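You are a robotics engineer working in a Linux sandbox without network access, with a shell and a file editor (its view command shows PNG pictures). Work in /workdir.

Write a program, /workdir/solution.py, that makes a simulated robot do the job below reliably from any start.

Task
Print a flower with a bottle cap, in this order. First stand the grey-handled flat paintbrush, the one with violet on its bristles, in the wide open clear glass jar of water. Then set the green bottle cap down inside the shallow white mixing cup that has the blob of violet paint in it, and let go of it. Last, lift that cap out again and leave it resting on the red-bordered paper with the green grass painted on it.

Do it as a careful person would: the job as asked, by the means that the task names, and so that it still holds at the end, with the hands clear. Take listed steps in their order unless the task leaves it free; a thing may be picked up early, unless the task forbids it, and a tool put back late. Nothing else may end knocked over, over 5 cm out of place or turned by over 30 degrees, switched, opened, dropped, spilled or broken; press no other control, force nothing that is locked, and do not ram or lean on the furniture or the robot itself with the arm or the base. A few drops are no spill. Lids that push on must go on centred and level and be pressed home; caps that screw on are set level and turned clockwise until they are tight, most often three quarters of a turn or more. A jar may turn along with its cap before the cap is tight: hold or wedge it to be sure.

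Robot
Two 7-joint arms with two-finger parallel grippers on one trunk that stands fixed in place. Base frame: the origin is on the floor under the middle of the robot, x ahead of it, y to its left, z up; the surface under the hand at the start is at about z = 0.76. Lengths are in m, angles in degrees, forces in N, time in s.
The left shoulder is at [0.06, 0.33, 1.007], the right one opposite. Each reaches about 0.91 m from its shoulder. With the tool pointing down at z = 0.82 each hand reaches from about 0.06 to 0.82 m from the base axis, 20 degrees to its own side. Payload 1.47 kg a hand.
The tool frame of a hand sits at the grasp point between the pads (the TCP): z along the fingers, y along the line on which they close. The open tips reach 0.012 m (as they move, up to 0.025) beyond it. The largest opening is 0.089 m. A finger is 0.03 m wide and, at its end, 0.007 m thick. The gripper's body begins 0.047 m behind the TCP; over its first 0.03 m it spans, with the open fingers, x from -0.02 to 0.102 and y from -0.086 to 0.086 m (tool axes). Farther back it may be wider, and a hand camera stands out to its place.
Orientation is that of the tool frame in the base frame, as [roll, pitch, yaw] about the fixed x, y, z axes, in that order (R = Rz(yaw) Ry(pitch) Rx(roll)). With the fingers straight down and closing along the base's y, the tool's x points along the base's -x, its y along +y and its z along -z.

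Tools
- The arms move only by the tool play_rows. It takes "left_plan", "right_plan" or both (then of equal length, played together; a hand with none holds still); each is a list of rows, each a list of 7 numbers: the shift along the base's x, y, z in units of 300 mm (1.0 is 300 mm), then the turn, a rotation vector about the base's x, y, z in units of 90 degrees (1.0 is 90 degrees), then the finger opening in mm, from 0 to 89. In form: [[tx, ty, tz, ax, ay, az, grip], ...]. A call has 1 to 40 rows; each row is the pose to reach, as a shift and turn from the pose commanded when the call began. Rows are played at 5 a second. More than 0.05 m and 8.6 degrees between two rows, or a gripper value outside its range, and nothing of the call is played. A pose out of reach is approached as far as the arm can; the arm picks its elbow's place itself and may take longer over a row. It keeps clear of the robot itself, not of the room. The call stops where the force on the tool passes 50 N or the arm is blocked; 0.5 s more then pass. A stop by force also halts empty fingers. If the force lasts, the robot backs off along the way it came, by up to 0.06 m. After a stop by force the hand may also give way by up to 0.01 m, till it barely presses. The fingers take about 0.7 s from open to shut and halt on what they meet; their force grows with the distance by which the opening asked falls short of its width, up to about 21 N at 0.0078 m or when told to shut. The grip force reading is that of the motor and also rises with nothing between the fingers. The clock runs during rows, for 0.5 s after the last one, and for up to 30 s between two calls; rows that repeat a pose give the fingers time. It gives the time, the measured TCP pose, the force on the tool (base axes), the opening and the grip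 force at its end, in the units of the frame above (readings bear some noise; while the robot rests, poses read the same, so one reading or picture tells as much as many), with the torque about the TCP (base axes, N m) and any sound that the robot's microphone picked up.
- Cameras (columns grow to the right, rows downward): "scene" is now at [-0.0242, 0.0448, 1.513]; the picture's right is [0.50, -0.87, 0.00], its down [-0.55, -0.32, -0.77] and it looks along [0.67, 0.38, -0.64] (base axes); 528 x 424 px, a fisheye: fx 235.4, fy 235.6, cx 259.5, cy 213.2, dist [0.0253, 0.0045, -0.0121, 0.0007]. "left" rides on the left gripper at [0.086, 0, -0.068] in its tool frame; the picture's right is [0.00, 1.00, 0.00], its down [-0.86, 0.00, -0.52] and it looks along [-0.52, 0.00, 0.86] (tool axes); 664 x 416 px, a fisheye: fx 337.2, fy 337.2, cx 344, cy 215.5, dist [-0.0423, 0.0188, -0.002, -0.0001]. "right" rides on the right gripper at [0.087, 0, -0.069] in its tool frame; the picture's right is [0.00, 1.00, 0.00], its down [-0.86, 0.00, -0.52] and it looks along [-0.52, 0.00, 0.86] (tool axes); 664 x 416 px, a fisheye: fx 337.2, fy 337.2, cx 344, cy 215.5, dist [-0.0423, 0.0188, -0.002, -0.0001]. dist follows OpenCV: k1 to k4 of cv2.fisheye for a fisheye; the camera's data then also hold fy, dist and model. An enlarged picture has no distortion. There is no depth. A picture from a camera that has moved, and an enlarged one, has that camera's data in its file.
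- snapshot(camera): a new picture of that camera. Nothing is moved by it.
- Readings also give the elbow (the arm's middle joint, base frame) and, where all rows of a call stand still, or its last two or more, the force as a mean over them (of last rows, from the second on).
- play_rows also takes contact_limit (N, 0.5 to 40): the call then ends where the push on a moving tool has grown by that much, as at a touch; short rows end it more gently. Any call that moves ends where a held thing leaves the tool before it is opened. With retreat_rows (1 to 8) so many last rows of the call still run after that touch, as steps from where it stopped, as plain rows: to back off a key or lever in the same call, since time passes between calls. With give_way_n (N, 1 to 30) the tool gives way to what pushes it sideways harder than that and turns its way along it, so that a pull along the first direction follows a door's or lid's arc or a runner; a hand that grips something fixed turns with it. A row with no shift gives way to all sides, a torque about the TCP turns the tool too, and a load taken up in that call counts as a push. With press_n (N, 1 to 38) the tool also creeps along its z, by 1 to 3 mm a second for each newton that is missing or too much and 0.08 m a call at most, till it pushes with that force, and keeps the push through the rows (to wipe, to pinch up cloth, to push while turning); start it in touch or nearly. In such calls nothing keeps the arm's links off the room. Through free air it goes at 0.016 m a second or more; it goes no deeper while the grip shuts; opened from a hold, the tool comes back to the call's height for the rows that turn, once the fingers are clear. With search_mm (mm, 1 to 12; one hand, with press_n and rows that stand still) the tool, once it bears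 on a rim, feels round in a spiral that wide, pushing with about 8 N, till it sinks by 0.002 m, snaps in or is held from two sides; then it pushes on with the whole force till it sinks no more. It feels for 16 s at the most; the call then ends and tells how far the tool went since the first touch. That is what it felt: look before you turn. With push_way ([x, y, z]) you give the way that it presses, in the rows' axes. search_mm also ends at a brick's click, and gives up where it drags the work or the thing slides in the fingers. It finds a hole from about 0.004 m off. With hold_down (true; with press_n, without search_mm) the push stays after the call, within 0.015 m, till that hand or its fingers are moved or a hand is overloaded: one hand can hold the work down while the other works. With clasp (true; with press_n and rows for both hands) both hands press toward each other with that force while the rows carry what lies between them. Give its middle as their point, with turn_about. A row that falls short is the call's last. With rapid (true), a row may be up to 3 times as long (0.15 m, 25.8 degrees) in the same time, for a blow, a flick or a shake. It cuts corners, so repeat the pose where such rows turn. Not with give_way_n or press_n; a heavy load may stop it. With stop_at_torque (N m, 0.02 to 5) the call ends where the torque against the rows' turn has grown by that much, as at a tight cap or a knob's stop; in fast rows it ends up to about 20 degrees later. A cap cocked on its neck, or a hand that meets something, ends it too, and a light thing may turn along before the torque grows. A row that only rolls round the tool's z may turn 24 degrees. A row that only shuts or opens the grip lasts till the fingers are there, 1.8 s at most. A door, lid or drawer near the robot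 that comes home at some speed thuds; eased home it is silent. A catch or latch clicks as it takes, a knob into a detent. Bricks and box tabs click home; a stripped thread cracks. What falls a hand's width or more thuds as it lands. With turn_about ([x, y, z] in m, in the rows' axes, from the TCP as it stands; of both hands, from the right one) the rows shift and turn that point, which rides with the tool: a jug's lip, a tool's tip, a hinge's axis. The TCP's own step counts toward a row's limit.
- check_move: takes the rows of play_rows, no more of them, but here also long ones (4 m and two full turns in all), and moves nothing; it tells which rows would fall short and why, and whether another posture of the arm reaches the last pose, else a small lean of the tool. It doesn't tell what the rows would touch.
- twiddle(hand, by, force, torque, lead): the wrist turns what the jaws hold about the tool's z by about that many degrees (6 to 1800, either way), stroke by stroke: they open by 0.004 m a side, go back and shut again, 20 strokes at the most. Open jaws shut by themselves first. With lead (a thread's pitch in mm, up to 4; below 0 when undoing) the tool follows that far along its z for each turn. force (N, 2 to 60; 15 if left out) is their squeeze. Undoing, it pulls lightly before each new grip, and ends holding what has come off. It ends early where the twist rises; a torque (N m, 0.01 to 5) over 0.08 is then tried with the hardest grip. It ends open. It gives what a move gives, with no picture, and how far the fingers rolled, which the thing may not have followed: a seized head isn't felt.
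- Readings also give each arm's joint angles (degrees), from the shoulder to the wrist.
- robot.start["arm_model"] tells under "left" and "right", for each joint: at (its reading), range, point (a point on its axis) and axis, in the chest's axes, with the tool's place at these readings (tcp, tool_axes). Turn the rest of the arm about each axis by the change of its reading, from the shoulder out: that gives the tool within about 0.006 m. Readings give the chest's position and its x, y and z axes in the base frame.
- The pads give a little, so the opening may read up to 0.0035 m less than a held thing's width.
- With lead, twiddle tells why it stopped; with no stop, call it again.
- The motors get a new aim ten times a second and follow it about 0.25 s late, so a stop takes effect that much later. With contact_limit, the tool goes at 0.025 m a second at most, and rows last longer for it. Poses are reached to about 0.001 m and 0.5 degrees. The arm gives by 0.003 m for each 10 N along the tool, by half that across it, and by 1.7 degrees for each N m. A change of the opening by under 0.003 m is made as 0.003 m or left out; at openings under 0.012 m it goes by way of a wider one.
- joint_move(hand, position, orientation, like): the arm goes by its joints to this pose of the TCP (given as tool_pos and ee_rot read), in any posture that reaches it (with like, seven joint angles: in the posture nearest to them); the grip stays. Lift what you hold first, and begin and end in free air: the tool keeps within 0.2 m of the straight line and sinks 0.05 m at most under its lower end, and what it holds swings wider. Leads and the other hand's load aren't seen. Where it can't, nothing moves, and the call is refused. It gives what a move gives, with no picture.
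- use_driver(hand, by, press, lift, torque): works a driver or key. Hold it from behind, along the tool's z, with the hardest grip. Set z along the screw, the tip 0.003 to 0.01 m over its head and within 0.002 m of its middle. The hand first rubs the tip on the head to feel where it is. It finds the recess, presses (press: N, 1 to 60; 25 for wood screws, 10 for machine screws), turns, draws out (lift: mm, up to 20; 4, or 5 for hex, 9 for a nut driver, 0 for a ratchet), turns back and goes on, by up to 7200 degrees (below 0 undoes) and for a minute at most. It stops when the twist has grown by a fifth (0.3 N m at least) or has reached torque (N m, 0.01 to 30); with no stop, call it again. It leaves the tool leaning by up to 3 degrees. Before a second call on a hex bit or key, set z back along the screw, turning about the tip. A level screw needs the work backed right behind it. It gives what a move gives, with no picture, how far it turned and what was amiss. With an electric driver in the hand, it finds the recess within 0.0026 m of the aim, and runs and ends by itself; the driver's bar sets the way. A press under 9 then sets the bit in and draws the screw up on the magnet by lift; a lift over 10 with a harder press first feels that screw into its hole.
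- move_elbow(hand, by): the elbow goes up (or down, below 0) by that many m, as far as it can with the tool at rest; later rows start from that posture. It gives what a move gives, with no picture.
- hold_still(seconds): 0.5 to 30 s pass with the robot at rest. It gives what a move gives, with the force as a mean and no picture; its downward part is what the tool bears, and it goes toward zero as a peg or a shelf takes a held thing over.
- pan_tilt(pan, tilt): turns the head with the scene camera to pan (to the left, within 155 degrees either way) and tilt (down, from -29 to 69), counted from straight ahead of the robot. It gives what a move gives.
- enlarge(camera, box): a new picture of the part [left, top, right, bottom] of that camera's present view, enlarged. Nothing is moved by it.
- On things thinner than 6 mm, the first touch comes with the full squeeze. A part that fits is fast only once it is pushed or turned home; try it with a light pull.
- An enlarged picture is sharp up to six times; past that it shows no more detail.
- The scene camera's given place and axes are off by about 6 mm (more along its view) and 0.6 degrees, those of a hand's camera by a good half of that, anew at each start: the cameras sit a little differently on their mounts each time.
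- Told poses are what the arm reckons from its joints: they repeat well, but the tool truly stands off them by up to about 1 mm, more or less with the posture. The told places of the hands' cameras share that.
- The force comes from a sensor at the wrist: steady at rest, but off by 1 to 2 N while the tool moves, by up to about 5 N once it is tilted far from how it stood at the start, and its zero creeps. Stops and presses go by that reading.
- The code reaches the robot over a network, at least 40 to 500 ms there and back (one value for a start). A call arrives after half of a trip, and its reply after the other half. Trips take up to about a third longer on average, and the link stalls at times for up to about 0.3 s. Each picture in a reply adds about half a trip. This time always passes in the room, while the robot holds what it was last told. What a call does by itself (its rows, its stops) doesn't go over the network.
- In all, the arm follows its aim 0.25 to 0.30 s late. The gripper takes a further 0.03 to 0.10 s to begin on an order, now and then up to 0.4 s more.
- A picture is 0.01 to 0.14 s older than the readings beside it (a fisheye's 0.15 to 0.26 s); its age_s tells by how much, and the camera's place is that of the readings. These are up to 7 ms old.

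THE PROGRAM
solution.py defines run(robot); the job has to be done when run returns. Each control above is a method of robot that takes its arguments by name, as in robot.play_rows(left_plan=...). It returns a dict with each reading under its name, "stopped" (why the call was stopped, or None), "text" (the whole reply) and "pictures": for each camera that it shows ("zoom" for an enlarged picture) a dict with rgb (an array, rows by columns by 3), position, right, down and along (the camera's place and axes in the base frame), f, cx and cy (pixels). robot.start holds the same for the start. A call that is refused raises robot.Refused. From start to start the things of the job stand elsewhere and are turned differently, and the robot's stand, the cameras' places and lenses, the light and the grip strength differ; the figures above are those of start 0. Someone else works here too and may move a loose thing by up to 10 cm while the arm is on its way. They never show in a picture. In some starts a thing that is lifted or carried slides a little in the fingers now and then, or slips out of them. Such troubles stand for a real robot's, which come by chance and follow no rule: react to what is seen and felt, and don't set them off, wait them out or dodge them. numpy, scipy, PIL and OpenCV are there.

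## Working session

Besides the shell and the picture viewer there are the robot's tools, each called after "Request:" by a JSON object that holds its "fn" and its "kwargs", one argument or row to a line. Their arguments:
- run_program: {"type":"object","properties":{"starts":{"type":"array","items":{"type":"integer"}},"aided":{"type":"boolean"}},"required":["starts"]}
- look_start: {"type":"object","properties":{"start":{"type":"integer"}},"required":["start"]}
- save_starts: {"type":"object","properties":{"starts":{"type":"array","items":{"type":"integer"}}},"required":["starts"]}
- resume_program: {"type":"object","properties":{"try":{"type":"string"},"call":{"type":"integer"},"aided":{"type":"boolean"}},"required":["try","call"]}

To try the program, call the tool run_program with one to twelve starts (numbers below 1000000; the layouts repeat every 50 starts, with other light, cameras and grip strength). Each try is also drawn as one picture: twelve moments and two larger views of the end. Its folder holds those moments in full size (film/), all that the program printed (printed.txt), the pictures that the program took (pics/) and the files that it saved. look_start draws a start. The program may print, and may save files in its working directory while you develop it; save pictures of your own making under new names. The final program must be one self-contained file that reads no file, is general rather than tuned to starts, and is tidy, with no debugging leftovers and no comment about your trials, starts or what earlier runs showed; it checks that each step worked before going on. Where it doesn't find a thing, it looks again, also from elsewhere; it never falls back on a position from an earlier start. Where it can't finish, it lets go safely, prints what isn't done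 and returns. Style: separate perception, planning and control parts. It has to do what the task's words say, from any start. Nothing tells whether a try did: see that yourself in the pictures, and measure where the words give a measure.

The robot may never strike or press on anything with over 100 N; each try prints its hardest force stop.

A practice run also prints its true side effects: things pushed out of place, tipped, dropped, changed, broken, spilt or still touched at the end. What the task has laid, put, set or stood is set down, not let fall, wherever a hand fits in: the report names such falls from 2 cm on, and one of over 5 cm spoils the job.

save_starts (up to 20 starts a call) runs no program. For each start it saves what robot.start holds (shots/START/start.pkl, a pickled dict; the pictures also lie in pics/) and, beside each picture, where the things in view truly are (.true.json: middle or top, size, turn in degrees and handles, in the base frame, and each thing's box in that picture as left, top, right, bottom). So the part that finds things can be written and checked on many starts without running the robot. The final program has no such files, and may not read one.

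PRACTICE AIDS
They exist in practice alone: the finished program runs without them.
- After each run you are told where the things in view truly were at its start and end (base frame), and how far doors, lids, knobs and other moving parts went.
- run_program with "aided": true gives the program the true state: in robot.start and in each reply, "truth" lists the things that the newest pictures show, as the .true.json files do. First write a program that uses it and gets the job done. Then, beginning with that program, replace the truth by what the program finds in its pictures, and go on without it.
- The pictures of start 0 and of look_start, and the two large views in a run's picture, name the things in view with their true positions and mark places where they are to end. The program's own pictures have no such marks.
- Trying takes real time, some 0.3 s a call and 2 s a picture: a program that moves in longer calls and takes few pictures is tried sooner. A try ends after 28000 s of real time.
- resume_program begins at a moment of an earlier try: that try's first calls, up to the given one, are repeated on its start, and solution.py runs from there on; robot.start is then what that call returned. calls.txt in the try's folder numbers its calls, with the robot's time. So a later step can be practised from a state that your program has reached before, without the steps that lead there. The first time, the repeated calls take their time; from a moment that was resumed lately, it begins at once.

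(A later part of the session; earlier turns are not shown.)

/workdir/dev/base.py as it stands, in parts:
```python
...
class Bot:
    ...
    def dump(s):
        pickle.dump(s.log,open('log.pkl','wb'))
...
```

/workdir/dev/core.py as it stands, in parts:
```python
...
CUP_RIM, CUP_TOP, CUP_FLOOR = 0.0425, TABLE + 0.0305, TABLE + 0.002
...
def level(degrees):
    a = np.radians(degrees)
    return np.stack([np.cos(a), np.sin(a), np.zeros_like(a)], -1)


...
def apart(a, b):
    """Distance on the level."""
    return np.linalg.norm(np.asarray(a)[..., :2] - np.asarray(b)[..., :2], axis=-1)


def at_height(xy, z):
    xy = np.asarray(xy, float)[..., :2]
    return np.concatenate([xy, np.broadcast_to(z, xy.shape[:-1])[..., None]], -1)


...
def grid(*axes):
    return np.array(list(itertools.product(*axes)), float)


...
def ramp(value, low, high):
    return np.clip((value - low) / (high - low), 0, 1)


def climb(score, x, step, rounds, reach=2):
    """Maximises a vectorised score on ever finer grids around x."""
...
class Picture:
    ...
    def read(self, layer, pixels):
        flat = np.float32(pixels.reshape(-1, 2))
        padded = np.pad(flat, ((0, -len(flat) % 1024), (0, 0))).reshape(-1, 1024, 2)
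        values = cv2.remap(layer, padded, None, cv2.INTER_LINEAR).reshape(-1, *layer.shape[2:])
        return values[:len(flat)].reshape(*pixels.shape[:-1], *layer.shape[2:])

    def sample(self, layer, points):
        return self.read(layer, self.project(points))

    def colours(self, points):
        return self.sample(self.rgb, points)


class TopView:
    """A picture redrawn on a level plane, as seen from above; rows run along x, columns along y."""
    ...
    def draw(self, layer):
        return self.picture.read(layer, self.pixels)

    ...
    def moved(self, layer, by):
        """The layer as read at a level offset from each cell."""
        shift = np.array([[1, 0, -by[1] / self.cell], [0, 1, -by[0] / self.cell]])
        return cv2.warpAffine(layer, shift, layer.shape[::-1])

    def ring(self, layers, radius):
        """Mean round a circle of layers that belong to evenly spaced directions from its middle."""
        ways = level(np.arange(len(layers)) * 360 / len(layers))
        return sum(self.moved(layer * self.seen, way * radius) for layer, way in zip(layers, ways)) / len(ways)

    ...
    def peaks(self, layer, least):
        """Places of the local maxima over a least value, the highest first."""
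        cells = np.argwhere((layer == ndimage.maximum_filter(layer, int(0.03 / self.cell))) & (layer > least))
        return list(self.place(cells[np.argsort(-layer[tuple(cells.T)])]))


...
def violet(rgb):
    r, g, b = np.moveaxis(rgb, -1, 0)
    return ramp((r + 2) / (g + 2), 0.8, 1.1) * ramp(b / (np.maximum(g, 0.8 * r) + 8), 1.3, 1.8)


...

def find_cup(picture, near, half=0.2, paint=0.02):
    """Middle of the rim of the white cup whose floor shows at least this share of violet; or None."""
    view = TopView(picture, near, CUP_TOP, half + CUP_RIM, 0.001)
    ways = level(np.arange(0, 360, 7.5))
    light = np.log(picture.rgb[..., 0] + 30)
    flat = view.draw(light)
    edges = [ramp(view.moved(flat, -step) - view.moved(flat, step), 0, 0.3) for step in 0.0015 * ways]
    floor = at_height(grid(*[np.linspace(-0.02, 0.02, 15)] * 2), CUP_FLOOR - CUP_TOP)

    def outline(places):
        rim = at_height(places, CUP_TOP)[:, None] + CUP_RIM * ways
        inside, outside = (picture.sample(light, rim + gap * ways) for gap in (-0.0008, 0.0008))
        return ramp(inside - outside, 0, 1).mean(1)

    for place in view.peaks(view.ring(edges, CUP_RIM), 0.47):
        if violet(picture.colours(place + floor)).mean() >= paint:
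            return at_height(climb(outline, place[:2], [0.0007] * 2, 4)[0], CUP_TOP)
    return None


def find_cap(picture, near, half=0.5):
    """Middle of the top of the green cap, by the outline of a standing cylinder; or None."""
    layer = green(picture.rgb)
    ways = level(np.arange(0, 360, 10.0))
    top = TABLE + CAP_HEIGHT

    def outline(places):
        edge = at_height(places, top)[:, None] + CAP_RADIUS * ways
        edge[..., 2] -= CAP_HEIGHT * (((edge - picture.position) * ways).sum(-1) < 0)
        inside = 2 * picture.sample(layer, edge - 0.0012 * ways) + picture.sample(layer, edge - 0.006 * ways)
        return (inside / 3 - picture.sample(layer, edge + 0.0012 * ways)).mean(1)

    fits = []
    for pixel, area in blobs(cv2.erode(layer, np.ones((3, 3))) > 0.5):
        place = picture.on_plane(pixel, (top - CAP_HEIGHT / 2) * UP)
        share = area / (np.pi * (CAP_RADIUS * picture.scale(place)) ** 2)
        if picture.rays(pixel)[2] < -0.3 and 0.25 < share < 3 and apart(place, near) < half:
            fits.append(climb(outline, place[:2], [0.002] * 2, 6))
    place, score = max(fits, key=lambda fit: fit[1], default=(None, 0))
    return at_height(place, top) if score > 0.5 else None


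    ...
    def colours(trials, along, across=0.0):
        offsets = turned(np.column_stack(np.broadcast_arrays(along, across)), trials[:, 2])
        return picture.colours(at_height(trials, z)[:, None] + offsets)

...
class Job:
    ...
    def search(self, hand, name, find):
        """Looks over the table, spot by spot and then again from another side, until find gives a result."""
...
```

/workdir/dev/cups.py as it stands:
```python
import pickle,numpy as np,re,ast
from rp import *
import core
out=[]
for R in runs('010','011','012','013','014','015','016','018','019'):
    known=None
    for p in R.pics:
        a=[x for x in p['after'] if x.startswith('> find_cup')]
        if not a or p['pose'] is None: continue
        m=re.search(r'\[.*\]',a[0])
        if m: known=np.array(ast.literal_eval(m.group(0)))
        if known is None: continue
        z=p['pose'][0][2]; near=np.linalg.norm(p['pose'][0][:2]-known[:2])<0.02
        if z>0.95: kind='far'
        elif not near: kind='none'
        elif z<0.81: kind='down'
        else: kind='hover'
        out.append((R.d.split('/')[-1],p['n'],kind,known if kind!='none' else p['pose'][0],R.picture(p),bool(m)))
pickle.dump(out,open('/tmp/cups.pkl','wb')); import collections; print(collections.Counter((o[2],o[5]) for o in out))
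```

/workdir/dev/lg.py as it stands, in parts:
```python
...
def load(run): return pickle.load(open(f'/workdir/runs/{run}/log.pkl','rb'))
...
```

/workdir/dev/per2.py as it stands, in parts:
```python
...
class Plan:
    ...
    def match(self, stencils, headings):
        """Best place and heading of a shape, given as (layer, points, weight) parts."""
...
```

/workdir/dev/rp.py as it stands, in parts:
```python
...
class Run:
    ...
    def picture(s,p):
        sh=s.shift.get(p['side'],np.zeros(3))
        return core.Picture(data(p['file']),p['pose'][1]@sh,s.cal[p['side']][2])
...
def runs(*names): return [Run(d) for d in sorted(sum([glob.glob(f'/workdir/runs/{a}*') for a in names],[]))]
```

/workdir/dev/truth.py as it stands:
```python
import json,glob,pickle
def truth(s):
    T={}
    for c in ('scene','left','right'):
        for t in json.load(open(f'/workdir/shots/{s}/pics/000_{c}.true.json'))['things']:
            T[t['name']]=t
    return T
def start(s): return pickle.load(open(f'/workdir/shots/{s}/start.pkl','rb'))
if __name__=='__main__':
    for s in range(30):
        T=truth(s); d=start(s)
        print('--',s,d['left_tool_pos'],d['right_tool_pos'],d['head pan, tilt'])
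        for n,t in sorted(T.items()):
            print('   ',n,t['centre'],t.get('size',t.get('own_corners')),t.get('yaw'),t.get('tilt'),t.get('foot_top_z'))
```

View /workdir/view/a.png

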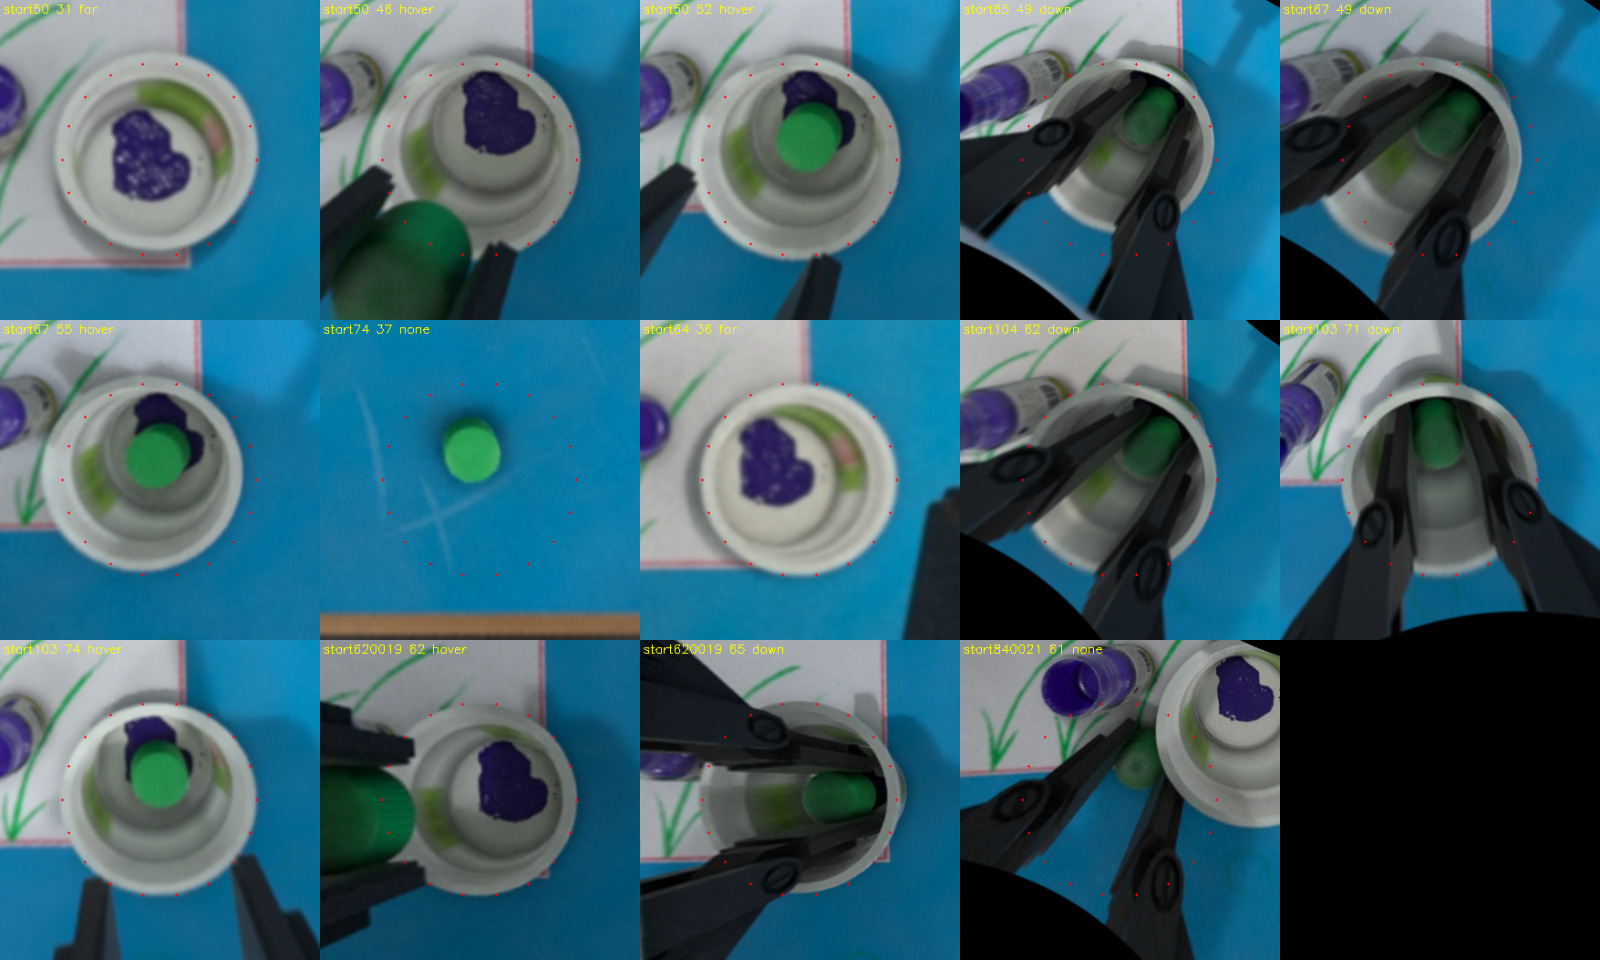

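```bash
cd /workdir/dev; cat >> cups.py <<'E'
neg=[]
for R in runs('013','015','016','018','019'):
    known=None
    for p in R.pics:
        for x in p['after']:
            m=re.search(r'> find_cup (\[.*\])',x)
            if m: known=np.array(ast.literal_eval(m.group(1)))
        if known is not None and any('find_paper' in x for x in p['after']): neg.append((R.d.split('/')[-1],p['n'],'paper',known,R.picture(p),p['pose'][0]))
pickle.dump(neg[::2],open('/tmp/cupneg.pkl','wb')); print(len(neg))
E
python3 cups.py; cat > cups2.py <<'E'
import pickle,numpy as np,collections
from core import *
D=pickle.load(open('/tmp/cups.pkl','rb')); N=pickle.load(open('/tmp/cupneg.pkl','rb'))
ways = level(np.arange(0, 360, 7.5))
def maps(picture,near,half):
    view = TopView(picture, near, CUP_TOP, half + CUP_RIM, 0.001)
    flat = view.draw(np.log(picture.rgb[..., 0] + 30))
    d=[view.moved(flat, -step) - view.moved(flat, step) for step in 0.0015 * ways]
    out={'now':view.ring([ramp(x,0,0.3) for x in d], CUP_RIM)}
    hi,lo=view.rgb.max(2),view.rgb.min(2)
    shown=np.float32(ramp(hi,50,70)); pale=np.float32(ramp(lo/(hi+1),0.65,0.8)*shown)
    P=[view.moved(pale,-0.002*w) for w in ways]
    S=[view.moved(shown,0.002*w)*view.moved(shown,-0.002*w) for w in ways]
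    vis=np.maximum(view.ring(S,CUP_RIM),0.6)
    for k2,l,h in((1,0,0.08),(2,0.0,0.05),(2,0.01,0.1),(1,0.01,0.15)):
        E=[ramp(np.abs(d[k])-k2*np.abs(d[k-12]),l,h) for k in range(48)]
        out[f'p{k2,l,h}']=view.ring([e*p*s for e,p,s in zip(E,P,S)],CUP_RIM)/vis
    E=[ramp(np.abs(d[k])-np.abs(d[k-12]),0,0.08) for k in range(48)]
    m=view.ring([e*p*s for e,p,s in zip(E,P,S)],CUP_RIM)/vis
    out['times pale']=m*(view.ring([p*s for p,s in zip(P,S)],CUP_RIM)/view.ring([s+1e-3 for s in S],CUP_RIM).clip(0.1))
    return view,out
res=collections.defaultdict(list)
for name,n,kind,known,pic,ok in D+N:
    if name[:3] in('010',): continue
    view,M=maps(pic,ok if kind=='paper' else known,0.1); r=apart(view.points,known)
    for k,m in M.items():
        if kind not in('none','paper'): res[k,kind,'pos'].append((round(float(m[r<0.012].max()),2),name,n))
        sel=(r>0.025)&(apart(view.points,view.points.mean((0,1)))<0.1) if kind!='none' else r<0.05
        if not(kind=='none' and ok): res[k,kind,'neg'].append((round(float(m[sel].max()),2),name,n))
for k in sorted(res):
    v=sorted(res[k],reverse=k[2]=='neg'); print(k,[x[0] for x in v[:6]],'med',v[len(v)//2][0],v[0][1:])
E
python3 cups2.py
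```

```text
Counter({('hover', True): 205, ('none', False): 72, ('far', True): 65, ('down', True): 64, ('down', False): 6, ('none', True): 4})
181
('now', 'down', 'neg') [0.52, 0.51, 0.5, 0.46, 0.46, 0.46] med 0.4 ('014_start104', 62)
('now', 'down', 'pos') [0.4, 0.41, 0.42, 0.42, 0.42, 0.43] med 0.67 ('019_start620019', 71)
('now', 'far', 'neg') [0.45, 0.44, 0.44, 0.44, 0.43, 0.43] med 0.42 ('013_start64', 36)
('now', 'far', 'pos') [0.65, 0.71, 0.75, 0.76, 0.79, 0.79] med 0.87 ('011_start50', 31)
('now', 'hover', 'neg') [0.47, 0.46, 0.45, 0.45, 0.44, 0.44] med 0.38 ('014_start100', 131)
('now', 'hover', 'pos') [0.51, 0.52, 0.55, 0.58, 0.58, 0.59] med 0.83 ('011_start50', 52)
('now', 'none', 'neg') [0.34, 0.34, 0.33, 0.33, 0.32, 0.32] med 0.26 ('019_start840021', 61)
('now', 'paper', 'neg') [0.46, 0.45, 0.45, 0.45, 0.44, 0.44] med 0.39 ('018_start103', 79)
('p(1, 0, 0.08)', 'down', 'neg') [0.49, 0.48, 0.47, 0.47, 0.47, 0.47] med 0.41 ('013_start54', 54)
('p(1, 0, 0.08)', 'down', 'pos') [0.58, 0.61, 0.7, 0.77, 0.81, 0.81] med 0.91 ('012_start62', 49)
('p(1, 0, 0.08)', 'far', 'neg') [0.52, 0.51, 0.51, 0.5, 0.5, 0.5] med 0.46 ('014_start100', 103)
('p(1, 0, 0.08)', 'far', 'pos') [0.8, 0.84, 0.92, 0.92, 0.93, 0.95] med 0.98 ('012_start62', 31)
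('p(1, 0, 0.08)', 'hover', 'neg') [0.53, 0.53, 0.53, 0.52, 0.52, 0.51] med 0.42 ('019_start400117', 109)
('p(1, 0, 0.08)', 'hover', 'pos') [0.67, 0.73, 0.74, 0.74, 0.75, 0.75] med 0.89 ('011_start50', 46)
('p(1, 0, 0.08)', 'none', 'neg') [0.44, 0.29, 0.29, 0.25, 0.24, 0.23] med 0.05 ('019_start840021', 61)
('p(1, 0, 0.08)', 'paper', 'neg') [0.53, 0.52, 0.51, 0.51, 0.5, 0.49] med 0.44 ('015_start112', 74)
('p(1, 0.01, 0.15)', 'down', 'neg') [0.41, 0.4, 0.39, 0.38, 0.38, 0.38] med 0.33 ('013_start64', 54)
('p(1, 0.01, 0.15)', 'down', 'pos') [0.52, 0.55, 0.64, 0.69, 0.7, 0.75] med 0.87 ('012_start62', 49)
('p(1, 0.01, 0.15)', 'far', 'neg') [0.43, 0.42, 0.41, 0.41, 0.41, 0.41] med 0.38 ('014_start100', 103)
('p(1, 0.01, 0.15)', 'far', 'pos') [0.71, 0.75, 0.77, 0.8, 0.86, 0.88] med 0.93 ('012_start62', 31)
('p(1, 0.01, 0.15)', 'hover', 'neg') [0.44, 0.44, 0.43, 0.42, 0.42, 0.42] med 0.35 ('016_start105', 58)
('p(1, 0.01, 0.15)', 'hover', 'pos') [0.55, 0.66, 0.66, 0.69, 0.69, 0.69] med 0.84 ('011_start50', 46)
('p(1, 0.01, 0.15)', 'none', 'neg') [0.4, 0.23, 0.23, 0.2, 0.2, 0.19] med 0.04 ('019_start840021', 61)
('p(1, 0.01, 0.15)', 'paper', 'neg') [0.43, 0.43, 0.42, 0.41, 0.41, 0.41] med 0.36 ('016_start104', 76)
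('p(2, 0.0, 0.05)', 'down', 'neg') [0.43, 0.43, 0.4, 0.4, 0.39, 0.39] med 0.35 ('018_start179', 55)
('p(2, 0.0, 0.05)', 'down', 'pos') [0.53, 0.53, 0.69, 0.71, 0.75, 0.77] med 0.89 ('012_start62', 49)
('p(2, 0.0, 0.05)', 'far', 'neg') [0.48, 0.47, 0.46, 0.46, 0.46, 0.45] med 0.41 ('015_start107', 57)
('p(2, 0.0, 0.05)', 'far', 'pos') [0.82, 0.86, 0.92, 0.93, 0.95, 0.95] med 0.97 ('012_start62', 31)
('p(2, 0.0, 0.05)', 'hover', 'neg') [0.45, 0.45, 0.45, 0.45, 0.44, 0.44] med 0.36 ('019_start950022', 57)
('p(2, 0.0, 0.05)', 'hover', 'pos') [0.69, 0.7, 0.7, 0.72, 0.72, 0.73] med 0.87 ('011_start50', 46)
('p(2, 0.0, 0.05)', 'none', 'neg') [0.42, 0.26, 0.21, 0.2, 0.19, 0.19] med 0.05 ('019_start840021', 61)
('p(2, 0.0, 0.05)', 'paper', 'neg') [0.47, 0.47, 0.45, 0.43, 0.43, 0.43] med 0.38 ('016_start109', 91)
('p(2, 0.01, 0.1)', 'down', 'neg') [0.38, 0.36, 0.36, 0.36, 0.35, 0.35] med 0.29 ('013_start64', 54)
('p(2, 0.01, 0.1)', 'down', 'pos') [0.48, 0.48, 0.64, 0.68, 0.68, 0.71] med 0.86 ('012_start62', 49)
('p(2, 0.01, 0.1)', 'far', 'neg') [0.4, 0.39, 0.39, 0.39, 0.39, 0.38] med 0.35 ('014_start107', 100)
('p(2, 0.01, 0.1)', 'far', 'pos') [0.72, 0.79, 0.84, 0.84, 0.88, 0.89] med 0.95 ('012_start62', 31)
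('p(2, 0.01, 0.1)', 'hover', 'neg') [0.39, 0.38, 0.38, 0.37, 0.37, 0.37] med 0.31 ('011_start50', 46)
('p(2, 0.01, 0.1)', 'hover', 'pos') [0.59, 0.66, 0.68, 0.68, 0.68, 0.68] med 0.83 ('011_start50', 46)
('p(2, 0.01, 0.1)', 'none', 'neg') [0.36, 0.23, 0.17, 0.17, 0.17, 0.16] med 0.04 ('019_start840021', 61)
('p(2, 0.01, 0.1)', 'paper', 'neg') [0.38, 0.38, 0.37, 0.37, 0.36, 0.36] med 0.32 ('016_start109', 91)
('times pale', 'down', 'neg') [0.45, 0.43, 0.41, 0.41, 0.41, 0.4] med 0.36 ('013_start64', 54)
('times pale', 'down', 'pos') [0.48, 0.5, 0.68, 0.73, 0.78, 0.79] med 0.9 ('012_start62', 49)
('times pale', 'far', 'neg') [0.49, 0.47, 0.47, 0.47, 0.47, 0.47] med 0.41 ('015_start107', 57)
('times pale', 'far', 'pos') [0.77, 0.8, 0.92, 0.92, 0.93, 0.95] med 0.97 ('012_start62', 31)
('times pale', 'hover', 'neg') [0.51, 0.48, 0.48, 0.47, 0.47, 0.46] med 0.37 ('013_start73', 57)
('times pale', 'hover', 'pos') [0.59, 0.59, 0.62, 0.64, 0.64, 0.65] med 0.89 ('011_start50', 46)
('times pale', 'none', 'neg') [0.33, 0.27, 0.19, 0.15, 0.13, 0.12] med 0.0 ('019_start840021', 61)
('times pale', 'paper', 'neg') [0.47, 0.47, 0.45, 0.45, 0.44, 0.44] med 0.38 ('015_start112', 74)
```

```bash
cd /workdir/dev; python3 - <<'E'
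s=open('core.py').read()
old=s[s.index("def find_cup("):s.index("def find_cap(")]
new='''def find_cup(picture, near, half=0.2, paint=0.02):
    """Middle of the rim of the white cup whose floor shows at least this share of violet; or None."""
    view = TopView(picture, near, CUP_TOP, half + CUP_RIM, 0.001)
    ways = level(np.arange(0, 360, 7.5))
    light = np.log(picture.rgb[..., 0] + 30)
    flat, high = view.draw(light), view.rgb.max(2)
    unhidden, white = ramp(high, 50, 70), ramp(view.rgb.min(2) / (high + 1), 0.65, 0.8)  # the fingers are black
    steps = [np.abs(view.moved(flat, -step) - view.moved(flat, step)) for step in 0.0015 * ways]
    shown = [view.moved(unhidden, -step) * view.moved(unhidden, step) for step in 0.002 * ways]
    edges = [ramp(steps[k] - 2 * steps[k - 12], 0.01, 0.1) * view.moved(white, -0.002 * way) * shown[k]
             for k, way in enumerate(ways)]
    score = view.ring(edges, CUP_RIM) / np.maximum(view.ring(shown, CUP_RIM), 0.6)
    floor = at_height(grid(*[np.linspace(-0.02, 0.02, 15)] * 2), CUP_FLOOR - CUP_TOP)

    def outline(places):
        rim = at_height(places, CUP_TOP)[:, None] + CUP_RIM * ways
        inside, outside = (picture.sample(light, rim + gap * ways) for gap in (-0.0008, 0.0008))
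        return FINE(inside, outside).mean(1)

    for place in view.peaks(score, 0.5):
        if violet(picture.colours(place + floor)).mean() >= paint:
            return at_height(climb(outline, place[:2], [0.0007] * 2, 4)[0], CUP_TOP)
    return None


'''
open('core_t.py','w').write(s.replace(old,new))
E
cat > cups4.py <<'E'
import numpy as np,re,ast,time,collections
from rp import *
import core,core_t
from core import ramp
from truth import truth
V={'pol':lambda a,b:ramp(a-b,0,1),'abs':lambda a,b:ramp(np.abs(a-b),0,1),'sqrt':lambda a,b:np.sqrt(np.abs(a-b)),'sat':lambda a,b:np.tanh(np.abs(a-b)/0.4)}
res=collections.defaultdict(list)
for R in runs('014','015','016','019'):
    tr=np.array(truth(R.start%50)['mixing cup']['centre']); T={}
    for l in R.L:
        m=re.match(r'\s+\* mixing cup (\[.*?\])',l)
        if m: tr=np.array(ast.literal_eval(m.group(1))); T[n]=tr
        if l[:1].isdigit(): n=int(l.split()[0]); T[n]=tr
    for p in R.pics:
        if not any(x.startswith('> find_cup') for x in p['after']): continue
        t=T[p['n']]; z=p['pose'][0][2]
        if z>0.95 or core.apart(p['pose'][0],t)>0.02: continue
        kind='down' if z<0.81 else 'hover'; pic=R.picture(p)
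        f=core.find_cup(pic,t,0.03,0); res[kind,'old'].append((f-t)[:2] if f is not None else [np.nan]*2)
        for k,v in V.items():
            core_t.FINE=v; f=core_t.find_cup(pic,t,0.03,0); res[kind,k].append((f-t)[:2] if f is not None else [np.nan]*2)
for k in sorted(res):
    e=np.array(res[k])*1000; print(k,len(e),'miss',np.isnan(e[:,0]).sum(),'mean',np.nanmean(e,0).round(2),'sd',np.nanstd(e,0).round(2),'max',np.nanmax(np.linalg.norm(e,axis=1)).round(1))
t=time.time(); core_t.find_cup(pic,[0.6,0,0],0.2); print(time.time()-t)
E
python3 cups4.py
```

```text
('down', 'abs') 32 miss 0 mean [ 0.39 -1.06] sd [0.85 0.93] max 2.5
('down', 'old') 32 miss 6 mean [ 0.48 -0.94] sd [0.81 0.97] max 2.5
('down', 'pol') 32 miss 0 mean [ 0.45 -1.11] sd [0.76 1.  ] max 2.6
('down', 'sat') 32 miss 0 mean [ 0.31 -0.9 ] sd [0.91 1.02] max 2.8
('down', 'sqrt') 32 miss 0 mean [ 0.48 -1.04] sd [0.84 0.93] max 2.6
('hover', 'abs') 91 miss 0 mean [ 0.39 -0.65] sd [1.01 1.27] max 7.5
('hover', 'old') 91 miss 0 mean [ 0.43 -0.72] sd [0.91 1.03] max 3.0
('hover', 'pol') 91 miss 0 mean [ 0.42 -0.69] sd [0.93 1.08] max 3.0
('hover', 'sat') 91 miss 0 mean [ 0.29 -0.32] sd [1.07 1.22] max 7.2
('hover', 'sqrt') 91 miss 0 mean [ 0.4  -0.66] sd [1.05 1.25] max 7.3
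0.24045634269714355
```

```bash
cd /workdir/dev; sed -e 's|return FINE(inside, outside).mean(1)|return ramp(inside - outside, 0, 1).mean(1)|' -e 's|climb(outline, place\[:2\], \[0.0007\] \* 2, 4)|climb(outline, place[:2], [0.0005] * 2, 3)|' core_t.py > core.py; rm core_t.py; cat > cups5.py <<'E'
import pickle,numpy as np
from core import *
D=pickle.load(open('/tmp/cups.pkl','rb')); bad=0
for name,n,kind,known,pic,ok in D:
    if name[:3] in('010','011','012'): continue
    f=find_cup(pic,known,{'far':0.2,'hover':0.1,'down':0.008,'none':0.025}[kind],0.02 if kind=='far' else 0)
    if (f is None)!=(kind=='none') or (f is not None and apart(f,known)>0.002): print(name,n,kind,ok,None if f is None else ((f-known)*1000).round(1))
print('done')
E
python3 cups5.py; cut -c1-170 ../runs/019_start400117/log.txt | awk '/^1[89] /,/^33 /' | head -40;  cut -c1-170 ../runs/019_start510018/log.txt | awk '/^1[89] /,/^38 /' | head -50
```

```text
014_start106 67 hover True [-1.5  3.5  0. ]
016_start104 52 none True [-50.  -25.5 -79.1]
016_start104 57 none True [-51.2 -30.5 -79.1]
016_start106 82 hover True [-1.5  4.7  0. ]
019_start620019 65 down False [ 1.8 -2.1  0. ]
019_start840021 58 none True [ 30.2 -56.3 -79.4]
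019_start840021 61 none False [ 30.5 -60.3   1.2]
019_start840021 64 none True [ 29.7 -60.8 -79.3]
done
18 31.6 joint l [0.632, 0.0561, 1.12] [136, 9, 54] q [16, 3, 6, 106, 31, 33, 59] F [-0.4, 0.3, -0.8] o 0.0889  
19 enlarge left
      > find_jar [0.7813, -0.2153, 0.8475] 0.0s
20 34.3 play_ r [0.5358, -0.182, 0.9808] [180, -44, 66] q [-2, -6, 6, 132, 59, 47, -101] F [-0.1, -0.1, -0.3] o 0.0068  
      * wide flat paintbrush [0.563, -0.122, 0.975] 66.0 1
21 38.4 joint r [0.7867, -0.2156, 1.0887] [-179, 80, 160] q [33, 24, -21, 94, -105, 33, -56] F [-0.1, -0.6, -0.5] o 0.0068  
      * wide flat paintbrush [0.826, -0.231, 1.037] -21.0 126
22 enlarge left
      > find_jar [0.7786, -0.2124, 0.8475] 0.0s
      > find_bristles None 0.1s
   !! the bristles are not seen
23 40.9 joint l [0.3597, 0.42, 1.0794] [180, 0, 30] q [-12, -32, -3, 128, -2, 84, 15] F [-0.1, -0.2, -0.3] o 0.0889  
      * wide flat paintbrush [0.826, -0.23, 1.037] -21.0 126
24 joint_move REFUSED it found no way there; nothing moved
25 46.8 play_ r [0.615, -0.2391, 1.0863] [-180, -40, 9] q [26, -10, -16, 125, -6, 24, 5] F [0.0, -0.3, -0.3] o 0.0068  
      * wide flat paintbrush [0.68, -0.228, 1.076] 9.0 5
26 enlarge right
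      > find_jar [0.7775, -0.2121, 0.8475] 0.4s
27 48.9 joint r [0.6326, -0.3172, 1.0914] [-180, -42, 9] q [5, -8, -4, 124, 14, 23, -19] F [-0.1, 0.0, -0.3] o 0.0068  
      * wide flat paintbrush [0.697, -0.306, 1.083] 9.0 4
28 enlarge right
      > find_jar [0.7774, -0.2122, 0.8475] 0.1s
29 51.6 joint r [0.3602, -0.4203, 1.0796] [180, 0, 0] q [-9, -32, -6, 128, -3, 85, -14] F [0.1, -0.4, -0.3] o 0.0068  
      * wide flat paintbrush [0.403, -0.42, 1.029] 0.0 46
30 55.0 joint l [0.6521, -0.0021, 1.0706] [136, 9, 54] q [24, 13, 4, 102, 29, 25, 64] F [0.2, 0.4, -0.5] o 0.0889  
31 enlarge left
      > find_jar [0.7809, -0.2143, 0.8475] 0.0s
32 59.2 joint r [0.785, -0.2155, 1.087] [-179, 80, 160] q [31, 24, -19, 94, -106, 33, -56] F [-0.1, -0.5, -0.8] o 0.0068  
      * wide flat paintbrush [0.825, -0.23, 1.036] -21.0 126
33 enlarge left
18 31.4 joint l [0.6093, 0.1132, 1.1198] [136, 9, 59] q [16, -5, 2, 116, 31, 31, 60] F [-0.5, -0.1, 0.3] o 0.0889  
      * wide flat paintbrush [0.562, -0.071, 0.843] 65.0 1
19 enlarge left
      > find_jar [0.7813, -0.1411, 0.8475] 0.0s
20 33.9 play_ r [0.536, -0.1309, 0.9804] [180, -44, 67] q [1, -5, 11, 131, 60, 42, -97] F [0.7, -0.6, -0.2] o 0.0068  
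      * wide flat paintbrush [0.563, -0.071, 0.972] 66.0 1
21 37.3 joint r [0.7383, -0.129, 1.0977] [180, 24, 165] q [23, 35, -4, 54, -12, 71, -143] F [0.5, -0.7, -0.4] o 0.0068  
      * wide flat paintbrush [0.721, -0.125, 1.032] 163.0 69
22 enlarge left
      * wide flat paintbrush [0.721, -0.124, 1.033] 163.0 69
      > find_jar [0.7807, -0.1403, 0.8475] 0.0s
      > find_bristles [0.6929, -0.1167, 0.9512] 0.1s
23 38.9 play_ r [0.7751, -0.1394, 1.0905] [180, 24, 165] q [20, 55, -5, 22, -8, 84, -147] F [0.6, -0.5, -0.3] o 0.0068  
      * wide flat paintbrush [0.758, -0.135, 1.025] 163.0 69
   !! the right hand fell short of its aim
24 40.8 joint l [0.3597, 0.4202, 1.0804] [180, 0, 30] q [-12, -32, -4, 128, -2, 84, 15] F [0.1, 0.3, 0.1] o 0.0889  
      * wide flat paintbrush [0.758, -0.134, 1.025] 163.0 69
25 joint_move REFUSED it found no way there; nothing moved
26 44.0 play_ r [0.6878, -0.2237, 1.1062] [159, -19, 112] q [4, 20, -3, 75, 27, 72, -113] F [0.8, -0.4, 0.1] o 0.0068  
      * wide flat paintbrush [0.685, -0.165, 1.074] 95.0 32
27 enlarge right
      * wide flat paintbrush [0.685, -0.165, 1.073] 95.0 32
      > find_jar [0.6151, -0.2429, 0.8475] 0.3s
28 46.5 joint r [0.5602, -0.3426, 1.1275] [158, -30, 78] q [-1, -14, -9, 117, 30, 56, -95] F [0.8, -0.8, 0.0] o 0.0065  
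      * wide flat paintbrush [0.593, -0.286, 1.105] 62.0 23
29 enlarge right
      * wide flat paintbrush [0.593, -0.285, 1.105] 62.0 23
      > find_jar None 0.1s
30 48.6 joint r [0.6277, -0.2801, 1.0886] [168, -37, 44] q [6, -6, -4, 119, 24, 34, -54] F [0.9, -1.0, -0.2] o 0.0065  
      * wide flat paintbrush [0.684, -0.243, 1.072] 35.0 13
31 enlarge right
      > find_jar [0.7789, -0.1394, 0.8475] 0.4s
32 50.8 joint r [0.6444, -0.2583, 1.0907] [-180, -42, 15] q [4, -5, 2, 121, 15, 23, -20] F [0.8, -0.9, 0.0] o 0.0065  
      * wide flat paintbrush [0.711, -0.242, 1.08] 15.0 4
33 enlarge right
      * wide flat paintbrush [0.711, -0.241, 1.08] 15.0 4
      > find_jar [0.7795, -0.1395, 0.8475] 0.1s
34 53.2 joint r [0.3594, -0.4197, 1.0806] [180, 0, 0] q [-9, -32, -6, 128, -3, 85, -13] F [0.1, 0.0, -0.2] o 0.0065  
      * wide flat paintbrush [0.403, -0.421, 1.026] 0.0 46
35 56.0 joint l [0.5665, 0.0803, 1.1199] [136, 9, 69] q [22, -12, 4, 124, 10, 23, 92] F [-0.3, 0.0, 0.1] o 0.0889  
      * wide flat paintbrush [0.404, -0.42, 1.026] 0.0 46
36 enlarge left
      > find_jar [0.7809, -0.1409, 0.8475] 0.0s
37 59.6 joint r [0.7717, -0.1366, 1.091] [180, 44, 165] q [22, 27, -2, 76, -34, 44, -126] F [0.7, -0.9, 0.1] o 0.0065  
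      * wide flat paintbrush [0.777, -0.138, 1.02] 125.0 90
38 enlarge left
```

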